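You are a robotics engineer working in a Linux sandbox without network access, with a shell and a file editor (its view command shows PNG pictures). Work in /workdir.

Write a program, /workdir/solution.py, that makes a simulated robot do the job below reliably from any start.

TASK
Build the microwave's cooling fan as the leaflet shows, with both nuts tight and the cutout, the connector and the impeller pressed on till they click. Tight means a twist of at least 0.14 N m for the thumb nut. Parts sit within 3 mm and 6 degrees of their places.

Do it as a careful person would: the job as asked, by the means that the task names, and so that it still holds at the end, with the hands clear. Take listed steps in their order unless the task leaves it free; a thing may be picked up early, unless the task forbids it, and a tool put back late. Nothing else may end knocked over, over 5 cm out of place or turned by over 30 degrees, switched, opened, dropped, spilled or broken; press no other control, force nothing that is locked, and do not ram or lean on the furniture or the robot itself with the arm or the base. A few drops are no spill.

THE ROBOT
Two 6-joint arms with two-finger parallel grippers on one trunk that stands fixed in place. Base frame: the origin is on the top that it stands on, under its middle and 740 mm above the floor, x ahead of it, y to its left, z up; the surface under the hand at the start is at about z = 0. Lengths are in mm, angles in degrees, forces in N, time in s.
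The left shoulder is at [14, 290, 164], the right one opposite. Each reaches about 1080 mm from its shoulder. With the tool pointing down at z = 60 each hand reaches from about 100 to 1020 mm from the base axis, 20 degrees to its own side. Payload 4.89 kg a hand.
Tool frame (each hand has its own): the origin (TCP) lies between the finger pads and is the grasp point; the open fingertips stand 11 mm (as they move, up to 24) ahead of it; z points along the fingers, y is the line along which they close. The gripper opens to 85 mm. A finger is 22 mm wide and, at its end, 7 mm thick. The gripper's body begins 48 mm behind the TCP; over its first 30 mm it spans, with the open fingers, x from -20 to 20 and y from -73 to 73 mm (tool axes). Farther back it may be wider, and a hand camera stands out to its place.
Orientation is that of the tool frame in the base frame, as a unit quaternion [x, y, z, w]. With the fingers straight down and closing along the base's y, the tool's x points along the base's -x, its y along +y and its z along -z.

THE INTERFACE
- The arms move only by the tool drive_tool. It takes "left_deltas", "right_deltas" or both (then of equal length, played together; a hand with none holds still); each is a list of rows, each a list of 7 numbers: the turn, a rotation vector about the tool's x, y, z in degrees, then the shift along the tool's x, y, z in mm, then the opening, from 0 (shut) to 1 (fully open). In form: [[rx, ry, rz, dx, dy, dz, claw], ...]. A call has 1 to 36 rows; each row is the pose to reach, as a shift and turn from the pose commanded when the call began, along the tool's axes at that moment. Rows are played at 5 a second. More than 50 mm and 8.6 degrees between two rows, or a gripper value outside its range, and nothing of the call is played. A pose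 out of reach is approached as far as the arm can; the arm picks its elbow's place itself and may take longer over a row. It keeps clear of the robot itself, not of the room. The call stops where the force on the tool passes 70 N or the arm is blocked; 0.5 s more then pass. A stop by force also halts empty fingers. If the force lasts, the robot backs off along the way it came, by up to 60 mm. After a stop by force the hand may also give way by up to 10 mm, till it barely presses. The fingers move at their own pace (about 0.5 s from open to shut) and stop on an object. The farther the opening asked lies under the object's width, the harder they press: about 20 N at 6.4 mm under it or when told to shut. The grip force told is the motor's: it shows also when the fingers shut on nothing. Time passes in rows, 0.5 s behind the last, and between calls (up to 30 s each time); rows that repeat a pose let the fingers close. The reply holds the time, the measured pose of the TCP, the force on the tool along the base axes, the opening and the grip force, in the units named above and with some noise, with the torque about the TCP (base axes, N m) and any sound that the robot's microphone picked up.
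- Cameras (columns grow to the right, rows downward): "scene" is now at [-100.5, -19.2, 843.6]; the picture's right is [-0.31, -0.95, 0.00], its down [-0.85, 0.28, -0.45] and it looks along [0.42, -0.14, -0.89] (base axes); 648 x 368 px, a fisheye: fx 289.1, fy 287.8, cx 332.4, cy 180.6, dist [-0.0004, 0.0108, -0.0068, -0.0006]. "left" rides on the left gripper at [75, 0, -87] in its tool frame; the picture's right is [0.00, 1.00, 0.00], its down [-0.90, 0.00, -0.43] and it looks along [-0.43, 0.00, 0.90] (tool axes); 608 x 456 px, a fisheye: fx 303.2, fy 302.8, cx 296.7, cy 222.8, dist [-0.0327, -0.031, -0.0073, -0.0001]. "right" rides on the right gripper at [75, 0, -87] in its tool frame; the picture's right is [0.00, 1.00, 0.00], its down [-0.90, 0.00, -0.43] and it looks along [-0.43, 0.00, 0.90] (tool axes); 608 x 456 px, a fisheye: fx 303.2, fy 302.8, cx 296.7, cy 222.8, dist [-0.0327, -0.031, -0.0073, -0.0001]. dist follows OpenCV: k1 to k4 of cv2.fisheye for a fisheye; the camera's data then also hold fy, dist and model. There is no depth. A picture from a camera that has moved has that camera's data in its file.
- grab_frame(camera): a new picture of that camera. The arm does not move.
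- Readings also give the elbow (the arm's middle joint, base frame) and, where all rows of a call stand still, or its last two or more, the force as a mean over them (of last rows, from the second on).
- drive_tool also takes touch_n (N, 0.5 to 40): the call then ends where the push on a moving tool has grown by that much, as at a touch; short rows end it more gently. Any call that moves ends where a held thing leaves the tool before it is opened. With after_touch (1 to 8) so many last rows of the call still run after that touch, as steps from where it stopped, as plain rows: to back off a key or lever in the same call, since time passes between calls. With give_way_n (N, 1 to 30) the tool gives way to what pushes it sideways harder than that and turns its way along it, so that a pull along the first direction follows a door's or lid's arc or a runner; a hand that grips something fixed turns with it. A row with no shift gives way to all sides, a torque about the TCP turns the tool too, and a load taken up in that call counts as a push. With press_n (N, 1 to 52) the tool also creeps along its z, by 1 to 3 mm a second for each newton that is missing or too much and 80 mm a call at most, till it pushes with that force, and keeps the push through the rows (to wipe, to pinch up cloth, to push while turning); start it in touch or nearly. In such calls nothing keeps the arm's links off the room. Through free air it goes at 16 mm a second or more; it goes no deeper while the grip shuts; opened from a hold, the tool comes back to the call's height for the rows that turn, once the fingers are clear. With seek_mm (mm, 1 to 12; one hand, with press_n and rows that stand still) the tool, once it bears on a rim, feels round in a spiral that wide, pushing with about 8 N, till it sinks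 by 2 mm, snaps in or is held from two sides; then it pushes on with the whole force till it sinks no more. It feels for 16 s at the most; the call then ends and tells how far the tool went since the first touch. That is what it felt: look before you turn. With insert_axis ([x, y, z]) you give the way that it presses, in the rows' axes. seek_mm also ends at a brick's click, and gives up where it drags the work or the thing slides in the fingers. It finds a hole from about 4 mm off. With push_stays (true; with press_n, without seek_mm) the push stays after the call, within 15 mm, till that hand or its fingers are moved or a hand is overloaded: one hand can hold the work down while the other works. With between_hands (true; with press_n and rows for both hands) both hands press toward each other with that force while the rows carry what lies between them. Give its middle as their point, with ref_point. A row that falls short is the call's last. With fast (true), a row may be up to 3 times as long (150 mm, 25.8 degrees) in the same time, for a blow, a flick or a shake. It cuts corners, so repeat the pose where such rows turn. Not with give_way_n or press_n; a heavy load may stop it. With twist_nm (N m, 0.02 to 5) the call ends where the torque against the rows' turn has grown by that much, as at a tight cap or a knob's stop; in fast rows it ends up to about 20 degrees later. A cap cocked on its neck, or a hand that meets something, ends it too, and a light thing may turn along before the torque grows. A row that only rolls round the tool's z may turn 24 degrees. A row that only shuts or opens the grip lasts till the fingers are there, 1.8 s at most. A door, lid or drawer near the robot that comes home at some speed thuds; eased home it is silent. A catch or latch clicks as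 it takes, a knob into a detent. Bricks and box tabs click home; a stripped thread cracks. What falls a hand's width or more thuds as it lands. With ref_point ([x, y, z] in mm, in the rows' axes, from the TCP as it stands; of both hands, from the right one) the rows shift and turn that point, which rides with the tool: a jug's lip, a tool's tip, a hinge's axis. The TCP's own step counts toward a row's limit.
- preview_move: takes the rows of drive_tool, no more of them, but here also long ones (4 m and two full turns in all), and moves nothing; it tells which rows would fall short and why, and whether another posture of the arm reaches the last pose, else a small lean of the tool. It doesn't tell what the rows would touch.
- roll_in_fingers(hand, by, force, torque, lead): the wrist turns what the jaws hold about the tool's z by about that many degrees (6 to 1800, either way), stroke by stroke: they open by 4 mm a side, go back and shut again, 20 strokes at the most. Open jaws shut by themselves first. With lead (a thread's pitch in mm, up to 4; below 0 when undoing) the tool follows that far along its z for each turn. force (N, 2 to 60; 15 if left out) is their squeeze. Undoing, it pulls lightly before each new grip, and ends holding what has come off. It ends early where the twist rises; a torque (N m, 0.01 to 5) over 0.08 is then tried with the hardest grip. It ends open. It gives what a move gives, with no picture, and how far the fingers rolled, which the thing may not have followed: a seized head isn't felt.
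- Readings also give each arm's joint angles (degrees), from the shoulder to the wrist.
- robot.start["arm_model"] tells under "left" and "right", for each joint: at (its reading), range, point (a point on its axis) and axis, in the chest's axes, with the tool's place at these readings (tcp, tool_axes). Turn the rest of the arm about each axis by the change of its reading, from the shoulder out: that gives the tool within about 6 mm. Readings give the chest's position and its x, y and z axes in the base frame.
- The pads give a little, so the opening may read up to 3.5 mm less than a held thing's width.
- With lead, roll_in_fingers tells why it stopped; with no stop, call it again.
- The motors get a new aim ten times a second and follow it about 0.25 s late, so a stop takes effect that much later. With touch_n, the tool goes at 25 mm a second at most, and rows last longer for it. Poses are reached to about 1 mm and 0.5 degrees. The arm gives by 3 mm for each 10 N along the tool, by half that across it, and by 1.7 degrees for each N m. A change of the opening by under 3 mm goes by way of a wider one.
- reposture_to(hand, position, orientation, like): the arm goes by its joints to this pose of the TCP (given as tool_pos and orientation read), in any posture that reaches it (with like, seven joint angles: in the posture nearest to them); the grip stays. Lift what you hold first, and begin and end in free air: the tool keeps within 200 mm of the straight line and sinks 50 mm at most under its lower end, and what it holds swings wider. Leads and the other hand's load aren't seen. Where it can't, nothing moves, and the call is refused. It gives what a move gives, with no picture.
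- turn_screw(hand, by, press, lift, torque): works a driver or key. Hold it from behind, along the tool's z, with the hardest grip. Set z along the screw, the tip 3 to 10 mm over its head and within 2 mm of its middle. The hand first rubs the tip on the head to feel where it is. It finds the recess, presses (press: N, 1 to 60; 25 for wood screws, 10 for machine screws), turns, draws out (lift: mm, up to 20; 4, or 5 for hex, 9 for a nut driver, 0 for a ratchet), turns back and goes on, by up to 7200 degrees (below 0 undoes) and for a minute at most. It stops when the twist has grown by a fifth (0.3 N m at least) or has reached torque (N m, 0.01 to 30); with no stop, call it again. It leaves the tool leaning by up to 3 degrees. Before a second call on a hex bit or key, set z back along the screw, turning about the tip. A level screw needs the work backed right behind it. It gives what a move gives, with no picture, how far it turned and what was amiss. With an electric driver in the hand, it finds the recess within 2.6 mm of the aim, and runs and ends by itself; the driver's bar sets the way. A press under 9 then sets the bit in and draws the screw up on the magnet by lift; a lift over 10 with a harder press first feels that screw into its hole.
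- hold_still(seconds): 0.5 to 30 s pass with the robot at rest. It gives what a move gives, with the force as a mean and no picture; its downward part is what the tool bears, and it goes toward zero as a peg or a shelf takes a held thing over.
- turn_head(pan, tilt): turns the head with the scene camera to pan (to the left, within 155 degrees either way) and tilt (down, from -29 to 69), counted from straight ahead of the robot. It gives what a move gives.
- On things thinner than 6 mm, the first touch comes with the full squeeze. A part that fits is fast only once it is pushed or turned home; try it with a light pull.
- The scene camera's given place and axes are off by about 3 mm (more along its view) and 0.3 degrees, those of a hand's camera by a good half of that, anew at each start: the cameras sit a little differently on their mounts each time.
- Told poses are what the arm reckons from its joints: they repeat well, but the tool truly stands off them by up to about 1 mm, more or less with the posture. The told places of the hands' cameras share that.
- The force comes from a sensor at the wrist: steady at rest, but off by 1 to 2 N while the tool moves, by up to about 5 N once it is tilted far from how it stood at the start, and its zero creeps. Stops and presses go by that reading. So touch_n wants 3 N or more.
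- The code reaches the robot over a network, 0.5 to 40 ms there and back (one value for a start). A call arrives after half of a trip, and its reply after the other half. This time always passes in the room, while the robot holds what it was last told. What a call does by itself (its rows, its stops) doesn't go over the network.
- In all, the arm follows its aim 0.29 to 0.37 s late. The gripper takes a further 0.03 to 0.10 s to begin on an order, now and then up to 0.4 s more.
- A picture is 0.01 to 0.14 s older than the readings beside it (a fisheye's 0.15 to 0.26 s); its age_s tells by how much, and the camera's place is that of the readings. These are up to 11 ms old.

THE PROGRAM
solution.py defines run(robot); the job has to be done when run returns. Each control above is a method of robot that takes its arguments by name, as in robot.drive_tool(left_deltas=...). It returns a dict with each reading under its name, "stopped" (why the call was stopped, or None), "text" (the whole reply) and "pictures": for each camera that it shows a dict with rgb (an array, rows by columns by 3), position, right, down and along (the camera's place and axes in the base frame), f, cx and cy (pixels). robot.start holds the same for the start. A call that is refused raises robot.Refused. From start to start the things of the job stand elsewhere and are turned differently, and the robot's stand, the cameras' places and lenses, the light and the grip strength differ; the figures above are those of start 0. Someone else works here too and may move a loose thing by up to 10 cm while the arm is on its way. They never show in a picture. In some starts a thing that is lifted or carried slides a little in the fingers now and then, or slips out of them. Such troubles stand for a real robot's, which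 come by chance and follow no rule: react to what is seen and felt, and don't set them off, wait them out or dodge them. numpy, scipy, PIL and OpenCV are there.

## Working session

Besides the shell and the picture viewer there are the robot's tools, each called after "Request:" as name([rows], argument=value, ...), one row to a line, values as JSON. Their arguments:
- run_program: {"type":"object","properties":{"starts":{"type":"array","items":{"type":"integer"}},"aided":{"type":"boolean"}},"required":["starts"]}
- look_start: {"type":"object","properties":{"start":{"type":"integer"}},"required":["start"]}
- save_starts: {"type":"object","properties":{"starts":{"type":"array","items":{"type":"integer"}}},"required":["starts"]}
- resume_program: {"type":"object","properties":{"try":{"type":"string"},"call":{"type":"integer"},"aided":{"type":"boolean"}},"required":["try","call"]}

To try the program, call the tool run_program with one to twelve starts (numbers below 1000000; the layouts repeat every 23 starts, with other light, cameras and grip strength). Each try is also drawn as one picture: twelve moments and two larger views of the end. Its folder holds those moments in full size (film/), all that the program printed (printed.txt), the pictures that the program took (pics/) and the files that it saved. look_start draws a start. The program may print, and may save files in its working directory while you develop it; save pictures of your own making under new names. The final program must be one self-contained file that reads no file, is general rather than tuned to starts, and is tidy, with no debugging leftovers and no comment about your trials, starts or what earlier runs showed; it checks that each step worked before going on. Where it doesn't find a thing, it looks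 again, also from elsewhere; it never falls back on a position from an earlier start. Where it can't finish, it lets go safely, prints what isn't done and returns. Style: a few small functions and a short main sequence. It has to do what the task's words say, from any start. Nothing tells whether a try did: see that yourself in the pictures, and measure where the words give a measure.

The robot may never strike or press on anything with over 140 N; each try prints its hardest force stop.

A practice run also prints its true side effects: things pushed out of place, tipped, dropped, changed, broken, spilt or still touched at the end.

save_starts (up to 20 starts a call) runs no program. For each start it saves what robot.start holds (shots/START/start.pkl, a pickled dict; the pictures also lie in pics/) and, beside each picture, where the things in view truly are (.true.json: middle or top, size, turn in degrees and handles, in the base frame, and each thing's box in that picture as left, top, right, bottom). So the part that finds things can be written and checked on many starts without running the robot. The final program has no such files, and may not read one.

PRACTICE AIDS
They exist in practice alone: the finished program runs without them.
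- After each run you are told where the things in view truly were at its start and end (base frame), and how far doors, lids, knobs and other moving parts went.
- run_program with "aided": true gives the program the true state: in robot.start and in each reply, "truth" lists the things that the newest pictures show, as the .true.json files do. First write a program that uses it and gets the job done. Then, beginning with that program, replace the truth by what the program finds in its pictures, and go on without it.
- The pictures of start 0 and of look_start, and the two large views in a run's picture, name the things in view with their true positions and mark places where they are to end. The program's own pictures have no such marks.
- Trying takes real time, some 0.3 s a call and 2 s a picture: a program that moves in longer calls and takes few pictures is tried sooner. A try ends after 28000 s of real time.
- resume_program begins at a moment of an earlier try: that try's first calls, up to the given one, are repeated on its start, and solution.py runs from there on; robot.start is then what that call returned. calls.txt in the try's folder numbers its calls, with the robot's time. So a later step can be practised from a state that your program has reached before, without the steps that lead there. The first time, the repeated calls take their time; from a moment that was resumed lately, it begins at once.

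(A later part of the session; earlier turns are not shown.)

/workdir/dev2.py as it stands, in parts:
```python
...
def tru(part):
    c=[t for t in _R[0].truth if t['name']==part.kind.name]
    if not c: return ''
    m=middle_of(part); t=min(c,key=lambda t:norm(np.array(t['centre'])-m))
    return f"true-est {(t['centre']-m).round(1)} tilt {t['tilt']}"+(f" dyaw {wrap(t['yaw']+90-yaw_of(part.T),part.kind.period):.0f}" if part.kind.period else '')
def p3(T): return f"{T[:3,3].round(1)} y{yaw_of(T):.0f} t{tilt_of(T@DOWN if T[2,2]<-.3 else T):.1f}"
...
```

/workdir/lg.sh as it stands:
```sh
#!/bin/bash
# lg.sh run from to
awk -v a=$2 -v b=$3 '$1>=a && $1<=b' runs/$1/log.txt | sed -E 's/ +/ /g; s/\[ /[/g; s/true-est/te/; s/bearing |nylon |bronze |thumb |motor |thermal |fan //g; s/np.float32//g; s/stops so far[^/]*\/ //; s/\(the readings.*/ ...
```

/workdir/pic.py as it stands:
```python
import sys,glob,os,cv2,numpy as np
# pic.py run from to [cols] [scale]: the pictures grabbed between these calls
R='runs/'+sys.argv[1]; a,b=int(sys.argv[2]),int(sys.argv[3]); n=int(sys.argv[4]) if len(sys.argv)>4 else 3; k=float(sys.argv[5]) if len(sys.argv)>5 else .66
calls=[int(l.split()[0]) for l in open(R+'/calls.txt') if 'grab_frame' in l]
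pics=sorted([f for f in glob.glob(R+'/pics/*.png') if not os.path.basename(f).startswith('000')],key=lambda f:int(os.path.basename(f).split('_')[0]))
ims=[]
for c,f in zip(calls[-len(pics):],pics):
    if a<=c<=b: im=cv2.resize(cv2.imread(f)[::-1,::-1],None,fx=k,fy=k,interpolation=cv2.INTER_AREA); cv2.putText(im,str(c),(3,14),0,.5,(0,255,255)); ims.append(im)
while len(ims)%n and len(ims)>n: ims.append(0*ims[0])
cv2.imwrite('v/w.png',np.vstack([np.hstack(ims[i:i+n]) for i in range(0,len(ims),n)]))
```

Request:
run_program(starts=[20,21,11,35,13,24,27,28,30,68], aided=true)

```text
start 20: the program ran to its end; ended at 1501 s after 784 calls; force stops 0; side effects: none; picture: runs/030_start20/film.png
truly, at the start (base frame, mm): stator middle [416.0, -142.0, 22.0], turned 99.0 degrees; rotor middle [209.0, 163.0, 38.0], turned 110.0 degrees; bearing bridge middle [299.0, 40.0, 4.0], turned 95.0 degrees; bronze bush middle [473.0, 105.0, 6.0], turned -85.0 degrees; bearing bridge middle [237.0, 282.0, 4.0], turned 120.0 degrees; bronze bush middle [133.0, -11.0, 6.0], turned -14.0 degrees; nylon spacer middle [480.0, -86.0, 6.0], turned -115.0 degrees; nylon spacer middle [383.0, -170.0, 6.0], turned -18.0 degrees; nylon spacer middle [138.0, 90.0, 6.0], turned 95.0 degrees; fan shroud middle [322.0, -556.0, 52.0], turned 92.0 degrees; thumb nut middle [214.0, 43.0, 8.0], turned 137.0 degrees; thumb nut middle [157.0, -276.0, 8.0], turned -135.0 degrees; thermal cutout middle [176.0, -434.0, 9.0], turned -64.0 degrees; motor connector middle [256.0, -366.0, 9.0], turned -155.0 degrees; impeller middle [190.0, -130.0, 21.0], turned -22.0 degrees; leaflet middle [645.0, 3.0, 133.0], turned -92.0 degrees
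truly, at the end (base frame, mm): stator middle [312.0, -121.0, 50.0], turned -90.0 degrees; rotor middle [295.0, -120.0, 60.0], turned 71.0 degrees; bronze bush middle [295.0, -120.0, 77.0], turned -91.0 degrees; bearing bridge middle [295.0, -120.0, 72.0], turned -90.0 degrees; nylon spacer middle [295.0, -150.0, 62.0], turned -88.0 degrees; fan shroud middle [322.0, -556.0, 52.0], turned 92.0 degrees; thumb nut middle [295.0, -90.0, 83.0], turned 58.0 degrees; thumb nut middle [295.0, -150.0, 83.0], turned 152.0 degrees; thermal cutout middle [176.0, -434.0, 9.0], turned -64.0 degrees; motor connector middle [450.0, -279.0, 13.0], turned -122.0 degrees; impeller middle [190.0, -130.0, 21.0], turned -22.0 degrees; motor rest middle [388.0, 115.0, 13.0], turned -90.0 degrees
too long

start 21: the program ran to its end; ended at 892 s after 535 calls; force stops 0; side effects: none; picture: runs/030_start21/film.png
truly, at the start (base frame, mm): stator middle [348.0, 286.0, 30.0], turned 27.0 degrees; rotor middle [261.0, 343.0, 38.0], turned 117.0 degrees; bearing bridge middle [410.0, -51.0, 4.0], turned 140.0 degrees; bronze bush middle [103.0, 91.0, 6.0], turned 91.0 degrees; bearing bridge middle [201.0, 457.0, 4.0], turned 97.0 degrees; bronze bush middle [275.0, 412.0, 6.0], turned 153.0 degrees; nylon spacer middle [408.0, 41.0, 6.0], turned -125.0 degrees; nylon spacer middle [121.0, 171.0, 6.0], turned 13.0 degrees; nylon spacer middle [139.0, 95.0, 6.0], turned -82.0 degrees; nylon spacer middle [223.0, 114.0, 6.0], turned 150.0 degrees; fan shroud middle [363.0, -441.0, 52.0], turned -9.0 degrees; thumb nut middle [209.0, 165.0, 8.0], turned -53.0 degrees; thumb nut middle [89.0, -113.0, 8.0], turned 108.0 degrees; thermal cutout middle [240.0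, -236.0, 9.0], turned -60.0 degrees; motor connector middle [384.0, -171.0, 9.0], turned -48.0 degrees; impeller middle [396.0, -268.0, 20.0], turned 6.0 degrees
truly, at the end (base frame, mm): stator middle [312.0, -20.0, 50.0], turned -89.0 degrees; rotor middle [295.0, -20.0, 60.0], turned -149.0 degrees; bearing bridge middle [295.0, -20.0, 24.0], turned 90.0 degrees; bearing bridge middle [295.0, -20.0, 72.0], turned 90.0 degrees; bronze bush middle [295.0, -20.0, 77.0], turned -180.0 degrees; nylon spacer middle [295.0, 10.0, 62.0], turned -109.0 degrees; fan shroud middle [298.0, -26.0, 72.0], turned 30.0 degrees; thumb nut middle [295.0, 10.0, 83.0], turned -100.0 degrees; thumb nut middle [295.0, -50.0, 83.0], turned 71.0 degrees; motor connector middle [336.0, -31.0, 73.0], turned -89.0 degrees; impeller middle [297.0, -20.0, 106.0], turned 1.0 degrees

start 11: the program ran to its end; ended at 1300 s after 732 calls; force stops 0; side effects: none; picture: runs/030_start11/film.png
truly, at the start (base frame, mm): stator middle [176.0, -31.0, 25.0], turned 109.0 degrees; rotor middle [241.0, 242.0, 38.0], turned -94.0 degrees; bearing bridge middle [42.0, 211.0, 4.0], turned 40.0 degrees; bronze bush middle [222.0, 319.0, 6.0], turned -159.0 degrees; bearing bridge middle [133.0, 24.0, 4.0], turned -97.0 degrees; nylon spacer middle [307.0, 14.0, 6.0], turned -8.0 degrees; nylon spacer middle [409.0, -86.0, 6.0], turned 127.0 degrees; nylon spacer middle [259.0, 95.0, 6.0], turned 23.0 degrees; fan shroud middle [195.0, -549.0, 52.0], turned 35.0 degrees; motor connector middle [282.0, -248.0, 9.0], turned 93.0 degrees; impeller middle [391.0, -99.0, 21.0], turned 158.0 degrees; leaflet middle [638.0, -173.0, 133.0], turned -98.0 degrees; motor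 rest middle [388.0, 115.0, 13.0], turned -90.0 degrees; motor lead middle [323.0, -258.0, 4.0]; peg stand middle [325.0, -395.0, 11.0], turned -90.0 degrees
truly, at the end (base frame, mm): stator middle [313.0, -120.0, 50.0], turned -90.0 degrees; bearing bridge middle [295.0, -120.0, 72.0], turned -90.0 degrees; fan shroud middle [298.0, -126.0, 72.0], turned 30.0 degrees; thumb nut middle [295.0, -90.0, 83.0], turned 177.0 degrees; thermal cutout middle [336.0, -108.0, 73.0], turned -89.0 degrees; impeller middle [294.0, -118.0, 106.0], turned 105.0 degrees

start 35: the program ran to its end; ended at 1127 s after 609 calls; force stops 0; side effects: none; picture: runs/030_start35/film.png
truly, at the start (base frame, mm): stator middle [333.0, 222.0, 17.0], turned -40.0 degrees; rotor middle [288.0, 84.0, 38.0], turned -143.0 degrees; bearing bridge middle [77.0, -166.0, 4.0], turned -148.0 degrees; bronze bush middle [182.0, 156.0, 6.0], turned 95.0 degrees; bearing bridge middle [138.0, 45.0, 4.0], turned -170.0 degrees; bronze bush middle [237.0, -101.0, 6.0], turned -39.0 degrees; nylon spacer middle [412.0, -244.0, 6.0], turned 70.0 degrees; nylon spacer middle [191.0, -332.0, 6.0], turned 59.0 degrees; nylon spacer middle [432.0, -159.0, 6.0], turned 162.0 degrees; nylon spacer middle [22.0, -89.0, 6.0], turned -44.0 degrees; fan shroud middle [130.0, -670.0, 52.0], turned 80.0 degrees; thumb nut middle [155.0, -226.0, 8.0], turned 18.0 degrees; thumb nut middle [409.0, -286.0, 8.0], turned -47.0 degrees; thermal cutout middle [192.0, -427.0, 9.0], turned -69.0 degrees; motor connector middle [373.0, -424.0, 9.0], turned -34.0 degrees; impeller middle [372.0, -516.0, 20.0], turned -145.0 degrees
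truly, at the end (base frame, mm): stator middle [313.0, -219.0, 50.0], turned -90.0 degrees; bronze bush middle [295.0, -220.0, 77.0], turned 88.0 degrees; bearing bridge middle [295.0, -220.0, 24.0], turned -90.0 degrees; fan shroud middle [298.0, -214.0, 72.0], turned 150.0 degrees; thumb nut middle [295.0, -250.0, 83.0], turned -84.0 degrees; thermal cutout middle [336.0, -208.0, 73.0], turned -90.0 degrees; impeller middle [294.0, -221.0, 106.0], turned -144.0 degrees

start 13: the program ran to its end; ended at 1048 s after 617 calls; force stops 0; side effects: none; picture: runs/030_start13/film.png
truly, at the start (base frame, mm): stator middle [247.0, 131.0, 17.0], turned -65.0 degrees; rotor middle [289.0, -81.0, 38.0], turned 126.0 degrees; bearing bridge middle [423.0, -144.0, 4.0], turned 84.0 degrees; bronze bush middle [231.0, -103.0, 6.0], turned -147.0 degrees; bearing bridge middle [237.0, 277.0, 4.0], turned -142.0 degrees; bronze bush middle [311.0, 253.0, 6.0], turned -82.0 degrees; nylon spacer middle [170.0, -274.0, 6.0], turned -25.0 degrees; nylon spacer middle [471.0, -99.0, 6.0], turned -126.0 degrees; nylon spacer middle [87.0, -210.0, 6.0], turned -79.0 degrees; nylon spacer middle [88.0, 204.0, 6.0], turned -58.0 degrees; fan shroud middle [340.0, -701.0, 52.0], turned 31.0 degrees; thumb nut middle [145.0, -222.0, 8.0], turned 40.0 degrees; thumb nut middle [292.0, -356.0, 8.0], turned -107.0 degrees; thermal cutout middle [175.0, -323.0, 9.0], turned 18.0 degrees; motor connector middle [384.0, -372.0, 9.0], turned 177.0 degrees; impeller middle [427.0, -481.0, 20.0], turned -97.0 degrees
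truly, at the end (base frame, mm): stator middle [312.0, -220.0, 50.0], turned -90.0 degrees; bearing bridge middle [295.0, -220.0, 24.0], turned 90.0 degrees; bronze bush middle [295.0, -220.0, 77.0], turned -67.0 degrees; fan shroud middle [298.0, -226.0, 72.0], turned 30.0 degrees; impeller middle [295.0, -222.0, 106.0], turned -72.0 degrees

start 24: the program ran to its end; ended at 1320 s after 797 calls; force stops 1, the hardest at 70 N; side effects: none; picture: runs/030_start24/film.png
truly, at the start (base frame, mm): stator middle [186.0, 142.0, 17.0], turned 83.0 degrees; rotor middle [152.0, 27.0, 38.0], turned -127.0 degrees; bearing bridge middle [235.0, 229.0, 4.0], turned 178.0 degrees; bronze bush middle [409.0, -21.0, 6.0], turned -177.0 degrees; bearing bridge middle [119.0, 298.0, 4.0], turned 23.0 degrees; bronze bush middle [209.0, 288.0, 6.0], turned 43.0 degrees; nylon spacer middle [260.0, 319.0, 6.0], turned -24.0 degrees; nylon spacer middle [391.0, 315.0, 6.0], turned -77.0 degrees; nylon spacer middle [471.0, 174.0, 6.0], turned -50.0 degrees; nylon spacer middle [154.0, -214.0, 6.0], turned -89.0 degrees; fan shroud middle [254.0, -596.0, 52.0], turned 173.0 degrees; thumb nut middle [156.0, -262.0, 8.0], turned 12.0 degrees; thumb nut middle [441.0, -84.0, 8.0], turned -36.0 degrees; thermal cutout middle [271.0, -284.0, 9.0], turned 46.0 degrees; motor connector middle [329.0, -354.0, 9.0], turned 144.0 degrees; impeller middle [227.0, -438.0, 30.0], turned -82.0 degrees
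truly, at the end (base frame, mm): stator middle [312.0, -120.0, 50.0], turned -90.0 degrees; rotor middle [295.0, -120.0, 60.0], turned -115.0 degrees; bearing bridge middle [294.0, -120.0, 24.0], turned 90.0 degrees; bronze bush middle [340.0, -71.0, 26.0], turned -170.0 degrees; bearing bridge middle [295.0, -120.0, 72.0], turned -90.0 degrees; nylon spacer middle [294.0, -90.0, 34.0], turned -90.0 degrees; nylon spacer middle [295.0, -90.0, 62.0], turned -81.0 degrees; fan shroud middle [254.0, -596.0, 52.0], turned 173.0 degrees; thumb nut middle [441.0, -84.0, 8.0], turned -36.0 degrees; thermal cutout middle [271.0, -284.0, 9.0], turned 46.0 degrees; motor connector middle [329.0, -354.0, 9.0], turned 144.0 degrees; impeller middle [442.0, -362.0, 20.0], turned -84.0 degrees
Stopped: the fingers did not get hold of a bronze bush. Not done: the upper bush, the left thumb nut, the right thumb nut, the connector, the cutout, the impeller, the shroud.

start 27: the program ran to its end; ended at 1488 s after 860 calls; force stops 0; side effects: none; picture: runs/030_start27/film.png
truly, at the start (base frame, mm): stator middle [269.0, 111.0, 17.0], turned -20.0 degrees; rotor middle [172.0, 172.0, 38.0], turned -67.0 degrees; bearing bridge middle [271.0, 182.0, 4.0], turned 9.0 degrees; bronze bush middle [158.0, -119.0, 6.0], turned 55.0 degrees; bearing bridge middle [165.0, 351.0, 4.0], turned -177.0 degrees; bronze bush middle [141.0, 296.0, 6.0], turned 90.0 degrees; nylon spacer middle [175.0, -23.0, 6.0], turned 133.0 degrees; nylon spacer middle [334.0, 252.0, 6.0], turned -171.0 degrees; nylon spacer middle [136.0, 231.0, 6.0], turned -5.0 degrees; fan shroud middle [445.0, -591.0, 52.0], turned 147.0 degrees; thumb nut middle [59.0, -171.0,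 8.0], turned -122.0 degrees; thumb nut middle [197.0, -286.0, 8.0], turned 148.0 degrees; thermal cutout middle [243.0, -254.0, 9.0], turned 30.0 degrees; motor connector middle [373.0, -323.0, 9.0], turned 45.0 degrees; impeller middle [409.0, -72.0, 21.0], turned 133.0 degrees; leaflet middle [635.0, -228.0, 133.0], turned -96.0 degrees
truly, at the end (base frame, mm): stator middle [269.0, 111.0, 17.0], turned -20.0 degrees; rotor middle [172.0, 172.0, 38.0], turned -67.0 degrees; bearing bridge middle [295.0, -120.0, 24.0], turned -91.0 degrees; bronze bush middle [295.0, -119.0, 29.0], turned 59.0 degrees; bearing bridge middle [165.0, 351.0, 4.0], turned -177.0 degrees; bronze bush middle [141.0, 296.0, 6.0], turned 90.0 degrees; nylon spacer middle [295.0, -89.0, 34.0], turned 104.0 degrees; nylon spacer middle [438.0, -81.0, 6.0], turned -82.0 degrees; nylon spacer middle [334.0, 252.0, 6.0], turned -171.0 degrees; nylon spacer middle [136.0, 231.0, 6.0], turned -5.0 degrees; fan shroud middle [445.0, -591.0, 52.0], turned 147.0 degrees; thumb nut middle [59.0, -171.0, 8.0], turned -122.0 degrees; thumb nut middle [197.0, -286.0, 8.0], turned 148.0 degrees; thermal cutout middle [243.0, -254.0, 9.0], turned 30.0 degrees; motor connector middle [373.0, -323.0, 9.0], turned 45.0 degrees; impeller middle [437.0, 360.0, 20.0], turned 144.0 degrees
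Stopped: the lower left spacer does not go on. Not done: the lower left spacer, the lower right spacer, the stator, the rotor, the upper left spacer, the upper right spacer, the upper bridge, the upper bush, the left thumb nut, the right thumb nut, the connector, the cutout, the impeller, the shroud.

start 28: the program ran to its end; ended at 1337 s after 767 calls; force stops 0; side effects: none; picture: runs/030_start28/film.png
truly, at the start (base frame, mm): stator middle [177.0, -76.0, 24.0], turned 151.0 degrees; rotor middle [246.0, 313.0, 38.0], turned 144.0 degrees; bearing bridge middle [256.0, 63.0, 4.0], turned -138.0 degrees; bronze bush middle [465.0, 238.0, 6.0], turned -155.0 degrees; bearing bridge middle [79.0, 288.0, 4.0], turned -133.0 degrees; bronze bush middle [187.0, 38.0, 6.0], turned 176.0 degrees; nylon spacer middle [146.0, 221.0, 6.0], turned -20.0 degrees; nylon spacer middle [225.0, 207.0, 6.0], turned 20.0 degrees; nylon spacer middle [84.0, -76.0, 6.0], turned 38.0 degrees; nylon spacer middle [118.0, 163.0, 6.0], turned 132.0 degrees; fan shroud middle [416.0, -567.0, 52.0], turned 94.0 degrees; thumb nut middle [100.0, -190.0, 8.0], turned -59.0 degrees; thumb nut middle [267.0, -408.0, 8.0], turned 167.0 degrees; thermal cutout middle [130.0, -313.0, 9.0], turned 159.0 degrees; motor connector middle [373.0, -323.0, 9.0], turned 56.0 degrees; impeller middle [423.0, -398.0, 20.0], turned 145.0 degrees
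truly, at the end (base frame, mm): stator middle [313.0, -120.0, 50.0], turned -91.0 degrees; rotor middle [295.0, -121.0, 60.0], turned -142.0 degrees; bronze bush middle [295.0, -120.0, 77.0], turned -159.0 degrees; bearing bridge middle [295.0, -120.0, 72.0], turned -90.0 degrees; fan shroud middle [299.0, -115.0, 72.0], turned 150.0 degrees; thumb nut middle [295.0, -150.0, 83.0], turned -135.0 degrees; thermal cutout middle [336.0, -109.0, 73.0], turned 91.0 degrees; motor connector middle [336.0, -132.0, 73.0], turned -90.0 degrees; impeller middle [293.0, -120.0, 106.0], turned 145.0 degrees

start 30: the program ran to its end; ended at 986 s after 482 calls; force stops 0; side effects: none; picture: runs/030_start30/film.png
truly, at the start (base frame, mm): stator middle [233.0, 398.0, 17.0], turned 115.0 degrees; rotor middle [404.0, 293.0, 38.0], turned -73.0 degrees; bearing bridge middle [225.0, 103.0, 4.0], turned 58.0 degrees; bronze bush middle [180.0, 292.0, 6.0], turned -73.0 degrees; bearing bridge middle [239.0, 223.0, 4.0], turned 95.0 degrees; bronze bush middle [170.0, 29.0, 6.0], turned -133.0 degrees; nylon spacer middle [144.0, -54.0, 6.0], turned -138.0 degrees; nylon spacer middle [182.0, 431.0, 6.0], turned 15.0 degrees; nylon spacer middle [287.0, 242.0, 6.0], turned -118.0 degrees; nylon spacer middle [565.0, 140.0, 6.0], turned -13.0 degrees; fan shroud middle [309.0, -559.0, 52.0], turned 83.0 degrees; thumb nut middle [263.0, -278.0, 8.0], turned 13.0 degrees; thumb nut middle [133.0, -159.0, 8.0], turned 161.0 degrees; thermal cutout middle [340.0, -253.0, 9.0], turned -108.0 degrees; motor connector middle [221.0, -204.0, 9.0], turned -44.0 degrees; impeller middle [449.0, -405.0, 20.0], turned 102.0 degrees
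truly, at the end (base frame, mm): stator middle [313.0, -70.0, 50.0], turned -90.0 degrees; rotor middle [466.0, -3.0, 15.0], turned -119.0 degrees; bearing bridge middle [295.0, -70.0, 24.0], turned 89.0 degrees; bronze bush middle [180.0, 292.0, 6.0], turned -73.0 degrees; bearing bridge middle [239.0, 223.0, 4.0], turned 95.0 degrees; nylon spacer middle [295.0, -40.0, 34.0], turned -126.0 degrees; nylon spacer middle [182.0, 431.0, 6.0], turned 15.0 degrees; nylon spacer middle [565.0, 140.0, 6.0], turned -13.0 degrees; fan shroud middle [309.0, -559.0, 52.0], turned 83.0 degrees; thumb nut middle [263.0, -278.0, 8.0], turned 13.0 degrees; thumb nut middle [133.0, -159.0, 8.0], turned 161.0 degrees; thermal cutout middle [340.0, -253.0, 9.0], turned -108.0 degrees; motor connector middle [221.0, -204.0, 9.0], turned -44.0 degrees; impeller middle [449.0, -405.0, 20.0], turned 102.0 degrees
Stopped: a rotor cannot be reached. Not done: the rotor, the upper left spacer, the upper right spacer, the upper bridge, the upper bush, the left thumb nut, the right thumb nut, the connector, the cutout, the impeller, the shroud.

start 68: the program ran to its end; ended at 1502 s after 722 calls; force stops 0; side effects: none; picture: runs/030_start68/film.png
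truly, at the start (base frame, mm): stator middle [220.0, 60.0, 17.0], turned -166.0 degrees; rotor middle [235.0, 375.0, 38.0], turned -115.0 degrees; bearing bridge middle [507.0, 130.0, 4.0], turned -93.0 degrees; bronze bush middle [238.0, 200.0, 6.0], turned -92.0 degrees; bearing bridge middle [429.0, -116.0, 4.0], turned -55.0 degrees; bronze bush middle [164.0, 237.0, 6.0], turned 150.0 degrees; nylon spacer middle [170.0, 335.0, 6.0], turned 73.0 degrees; nylon spacer middle [330.0, 269.0, 6.0], turned 129.0 degrees; nylon spacer middle [295.0, 46.0, 6.0], turned -93.0 degrees; nylon spacer middle [446.0, -28.0, 6.0], turned 160.0 degrees; fan shroud middle [134.0, -595.0, 52.0], turned 84.0 degrees; thumb nut middle [398.0, -317.0, 8.0], turned -84.0 degrees; thumb nut middle [418.0, -201.0, 8.0], turned -142.0 degrees; thermal cutout middle [342.0, -267.0, 9.0], turned 66.0 degrees; motor connector middle [373.0, -323.0, 9.0], turned 30.0 degrees; impeller middle [382.0, -509.0, 20.0], turned 10.0 degrees
truly, at the end (base frame, mm): stator middle [312.0, -121.0, 50.0], turned -90.0 degrees; rotor middle [295.0, -120.0, 60.0], turned -56.0 degrees; bearing bridge middle [295.0, -120.0, 72.0], turned -90.0 degrees; bearing bridge middle [295.0, -120.0, 24.0], turned -90.0 degrees; nylon spacer middle [295.0, -90.0, 62.0], turned 128.0 degrees; fan shroud middle [134.0, -595.0, 52.0], turned 84.0 degrees; thumb nut middle [219.0, 39.0, 8.0], turned 61.0 degrees; thumb nut middle [295.0, -90.0, 88.0], turned 7.0 degrees; thermal cutout middle [342.0, -267.0, 9.0], turned 66.0 degrees; motor connector middle [373.0, -323.0, 9.0], turned 30.0 degrees; impeller middle [382.0, -509.0, 20.0], turned 10.0 degrees
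too long
```

```bash
cd /workdir; for s in 20 21 11 35 13; do echo "#### $s"; grep -E "TROUBLE|INJECT|near|onbase|Stopped|stock|plan.*none" runs/030_start$s/log.txt | sed -E 's/ +/ /g; s/\[ /[/g; s/true-est/te/; s/bearing |nylon |bronze |thumb |motor |thermal |fan //g; s/stock .*MISSING/stock MISSING/' | cut -c1-190; done
```

```text
#### 20
 64 112 stock MISSING []
 373 651 plan 0s none
 448 822 plan 0s none
 478 860 near [400. -320. 9.] [('connector', '[410.5 -343.8 0. ] y1 t0.0', 1.22, 'te [0.5 -0.2 2.4] tilt 17 dyaw -2')] TRUTH []
 502 933 TROUBLE the connector has not clicked
 518 955 near [440. -260. 9.] [('connector#3', '[452.6 -276.3 -0. ] y70 t0.0', 1.22, 'te [-2.7 -3.1 6.3] tilt 151 dyaw -102')] TRUTH []
 518 955 plan 0s none
 540 1020 TROUBLE no sure grasp was found for a connector
 540 1020 plan 0s none
 554 1047 TROUBLE a connector lies otherwise than it seemed
 554 1047 plan 0s none
 575 1084 TROUBLE no sure grasp was found for a connector
 615 1150 stock MISSING []
 637 1213 TROUBLE no sure grasp was found for a connector
 658 1252 TROUBLE no sure grasp was found for a connector
 679 1295 TROUBLE no sure grasp was found for a connector
 693 1323 TROUBLE a connector lies otherwise than it seemed
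 732 1387 stock MISSING []
 740 1426 TROUBLE a connector lies otherwise than it seemed
 740 1426 plan 0s none
 747 1438 TROUBLE a connector lies otherwise than it seemed
 755 1450 TROUBLE a connector lies otherwise than it seemed
 755 1450 plan 0s none
 770 1474 TROUBLE a connector is not where it was
#### 21
 64 111 stock MISSING []
 259 412 plan 0s none
#### 11
 64 110 stock MISSING []
 121 241 TROUBLE the lower bridge does not go on
 135 258 TROUBLE a bridge is not where it was
 145 274 near [420. -320. 4.] [('bridge', '[443.3 -328.2 -0. ] y61 t0.0', 1.47, 'te [-0.3 1.2 0. ] tilt 0 dyaw -0')] TRUTH []
 177 328 TROUBLE a bush is not where it was
 187 342 near [223. 319. 6.] [('bush', '[295.5 366.4 0. ] y0 t0.0', 1.57, 'te [-0.5 0.6 0.2] tilt 0')] TRUTH []
 302 518 TROUBLE the stator does not go on
 498 865 plan 0s none
 513 884 TROUBLE a nut has slipped from the fingers
 523 897 near [295. -304. 48.] [('nut#0', '[187.1 -290.2 -0. ] y50 t0.0', 1.35, 'te [-0.1 1.2 -0.5] tilt 90 dyaw 180')] TRUTH []
 523 897 plan 0s none
 551 961 near [400. -320. 14.] [('nut', '[399.6 -321. -0. ] y-0 t0.0', 1.59, 'te [0.4 1. 0.5] tilt 0')] TRUTH []
 625 1121 plan 0s none
#### 35
 63 112 stock MISSING []
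 220 371 near [294. -220. 60.] [] TRUTH [([295.0, -220.0, 60.0], 0)]
 232 402 onbase 7s rotor [] TRUTH [([295.0, -220.0, 60.0], 0)]
 303 509 plan 1s none
 395 707 plan 0s none
 500 912 near [338. -231. 73.] [] TRUTH [([336.0, -231.0, 73.0], 0)]
 512 964 onbase 59s connector [] TRUTH [([336.0, -231.0, 73.0], 0)]
 512 964 plan 0s none
#### 13
 63 111 stock MISSING []
 226 364 plan 0s none
 269 436 plan 0s none
 313 507 plan 1s none
 356 575 plan 0s none
 429 736 plan 0s none
 529 933 plan 0s none
```

```bash
cd /workdir; ./lg.sh 030_start20 445 545 190; cat runs/030_start20/pv.txt | grep -n connector | head -24
```

```text
 448 822 confirm True 0.86 [0.1 0.1] te [-0.1 -0.4 -0.5] tilt 0
 448 822 ===== the connector
 448 822 plan 0s none
 451 822 PV {"r:robot's body": 2}
 451 822 plan 0s connector 22.7 right w 13 33 [260.6 -370. 33.6] y-44 t30.0 | [403.7 -321.3 33.6] y-35 t30.0
 458 832 seen connector [257.1 -365.2 0. ] y-64 t0.0 d [0.8 0.6 -0. ] sh 0.74 0.68 te [-1.1 -0.8 0.4] tilt 0 dyaw -1
 461 837 shut 13.3 [261.3 -369. 33.1] y-39 t29.7
 466 843 lower [0.8 0.4 2.3]
 478 860 near [400. -320. 9.] [('connector', '[410.5 -343.8 0. ] y1 t0.0', 1.22, 'te [0.5 -0.2 2.4] tilt 17 dyaw -2')] TRUTH []
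 478 860 setdown connector [410.5 -343.8 0. ] y1 t0.0
 479 860 plan 0s connector 4.4 right w 13 26 [410.5 -343.8 31.3] y1 t0.0 | [335.6 -131. 95.3] y-0 t0.0
 486 898 seen connector [412.4 -343.6 0. ] y0 t0.0 d [2. 0.2 -0. ] sh 0.24 0.52 te [-1.4 -0.4 2.4] tilt 17 dyaw -1
 489 906 shut 13.3 [412.6 -343.2 30.8] y0 t0.4
 494 912 sight d [-2. -0.1 0. ] [-0. -0.2 0.2] sh 0.41 base [0.3 -0. ] te [-3.3 -0.1 3.6] tilt 26 dyaw 0
 497 915 lower [0.4 -0.5 6.3]
 498 916 press 7 [0.1 -0.1 -0.8] [0.5, -1.4, 5.3] None
 499 929 > the right went: [2.1, -0.4, -3.6] / stopped in row 3 (right hand): sank
 499 929 press 7 [1.9 -0.2 -3.5] [1.3, -2.0, 2.3] None
 500 930 press 15 [0.3 -0.2 -1. ] [-1.8, -2.8, 14.7] None
 501 932 press 22 [0.1 0. -0.4] [-4.0, -3.7, 22.5] None
 502 933 press 26 [0.1 0. -0.1] [-5.0, -3.7, 25.5] None
 502 933 TROUBLE the connector has not clicked
 506 938 lower [0.3 -0.1 0. ]
 518 955 near [440. -260. 9.] [('connector#3', '[452.6 -276.3 -0. ] y70 t0.0', 1.22, 'te [-2.7 -3.1 6.3] tilt 151 dyaw -102')] TRUTH []
 518 955 setdown connector#3 [452.6 -276.3 -0. ] y70 t0.0
 518 955 plan 0s none
 519 955 plan 0s connector#3 25.8 right w 17.5 30.5 [457. -263.9 27.9] y70 t45.0 | [440. -381.2 30.7] y90 t45.0
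 526 994 seen connector#3 [449.4 -276.3 0. ] y144 t0.0 d [-3.1 0. 0. ] sh 0.34 0.43 te [1. -3. 6.3] tilt 151 dyaw -176
 527 994 plan 0s connector#3 24.0 right w 17.5 30.5 [443.7 -272.2 29.5] y-36 t30.0 | [451.4 -379.7 24.6] y-60 t60.0
 533 1006 seen connector#3 [451.3 -271.4 0. ] y-17 t0.0 d [1.9 4.9 0. ] sh 0.35 0.34 te [-1.7 -7.5 6.3] tilt 151 dyaw -15
 534 1006 plan 0s connector#3 25.5 right w 17.5 30.5 [468.9 -276.9 24.6] y-17 t60.0 | [424.5 -351. 36. ] y-30 t30.0
 540 1020 seen connector#3 [444.3 -272.3 0. ] y132 t0.0 d [-7. -0.9 0. ] sh 0.58 0.26 te [6. -7. 6.3] tilt 151 dyaw -164
 540 1020 TROUBLE no sure grasp was found for a connector
 540 1020 plan 0s none
 541 1020 plan 0s connector#3 24.1 right w 17.5 30.5 [439.5 -267.1 29.5] y-48 t30.0 | [451.4 -379.7 24.6] y-60 t60.0
15:0 r connector [ 258. -371.   34.] [-47. 211. 243. -22.   0.  30.   0.] ort: row 14 (row 11: the arm would meet the robot's body; short by 22.0 mm and 31.0 de
16:0 r connector [ 258. -368.   33.] [-31. 203. 267. -13.  -0.  15.  -0.] ort: row 13 (row 10: the arm would meet the robot's body; short by 7.0 mm and 15.0 deg
17:1 r connector [ 261. -370.   34.] [-34. 257. 243. -10.  -0.  30.  -0.] 
18:1 r connector [ 410. -344.   31.] [-10. 333. 273.  11.  -0.   0.   0.] 
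19:1 r connector [ 457. -264.   28.] [ 21. 538. 199.  49.   0.  45.   0.] 
20:1 r connector [ 444. -272.   29.] [ 16. 334. 239. -51.  -0. -30.   0.] 
21:1 r connector [ 469. -277.   25.] [ -5. 600. 146. -12.  -0.  60.  -0.] 
22:1 r connector [ 440. -267.   29.] [ 19. 360. 239. -67.   0. -30.  -0.] 
23:1 r connector [ 467. -279.   25.] [ -7. 590. 146. -15.  -0.  60.  -0.] 
24:1 r connector [ 439. -272.   30.] [ 15. 318. 239. -44.  -0. -30.   0.] 
25:1 r connector [ 454. -263.   30.] [  12.  522.  239. -149.   -0.  -30.    0.] 
26:1 r connector [ 439. -273.   30.] [ 18. 359. 239. -67.  -0. -30.   0.] 
27:1 r connector [ 444. -269.   31.] [  3. 391. 273.  20.   0.   0.   0.] 
28:1 r connector [ 442. -272.   31.] [  2. 387. 273.  38.   0.   0.   0.] 
29:1 r connector [ 445. -270.   31.] [   3.  392.  273. -146.    0.   -0.    0.] 
30:1 r connector [ 455. -277.   31.] [  1. 399. 273. 139.   0.  -0.  -0.] 
31:1 r connector [ 447. -278.   31.] [  1. 390. 273. -40.   0.  -0.  -0.] 
32:1 r connector [ 444. -270.   31.] [   2.  390.  273. -147.    0.    0.   -0.] 
33:1 r connector [ 452. -281.   31.] [  1. 394. 273. 143.   0.  -0.  -0.] 
34:1 r connector [ 444. -273.   31.] [  2. 389. 273.  36.   0.   0.  -0.] 
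35:1 r connector [ 445. -270.   31.] [   2.  391.  273. -143.    0.    0.   -0.] 
36:1 r connector [ 452. -282.   31.] [  1. 394. 273. 146.   0.  -0.  -0.] 
37:1 r connector [ 448. -278.   31.] [  1. 391. 273. -38.   0.  -0.   0.] 
38:1 r connector [ 444. -271.   31.] [   2.  390.  273. -151.   -0.    0.    0.] 
```

```bash
cd /workdir; python3 pic.py 030_start20 448 520 4 .5
```

```text
(no output)
```

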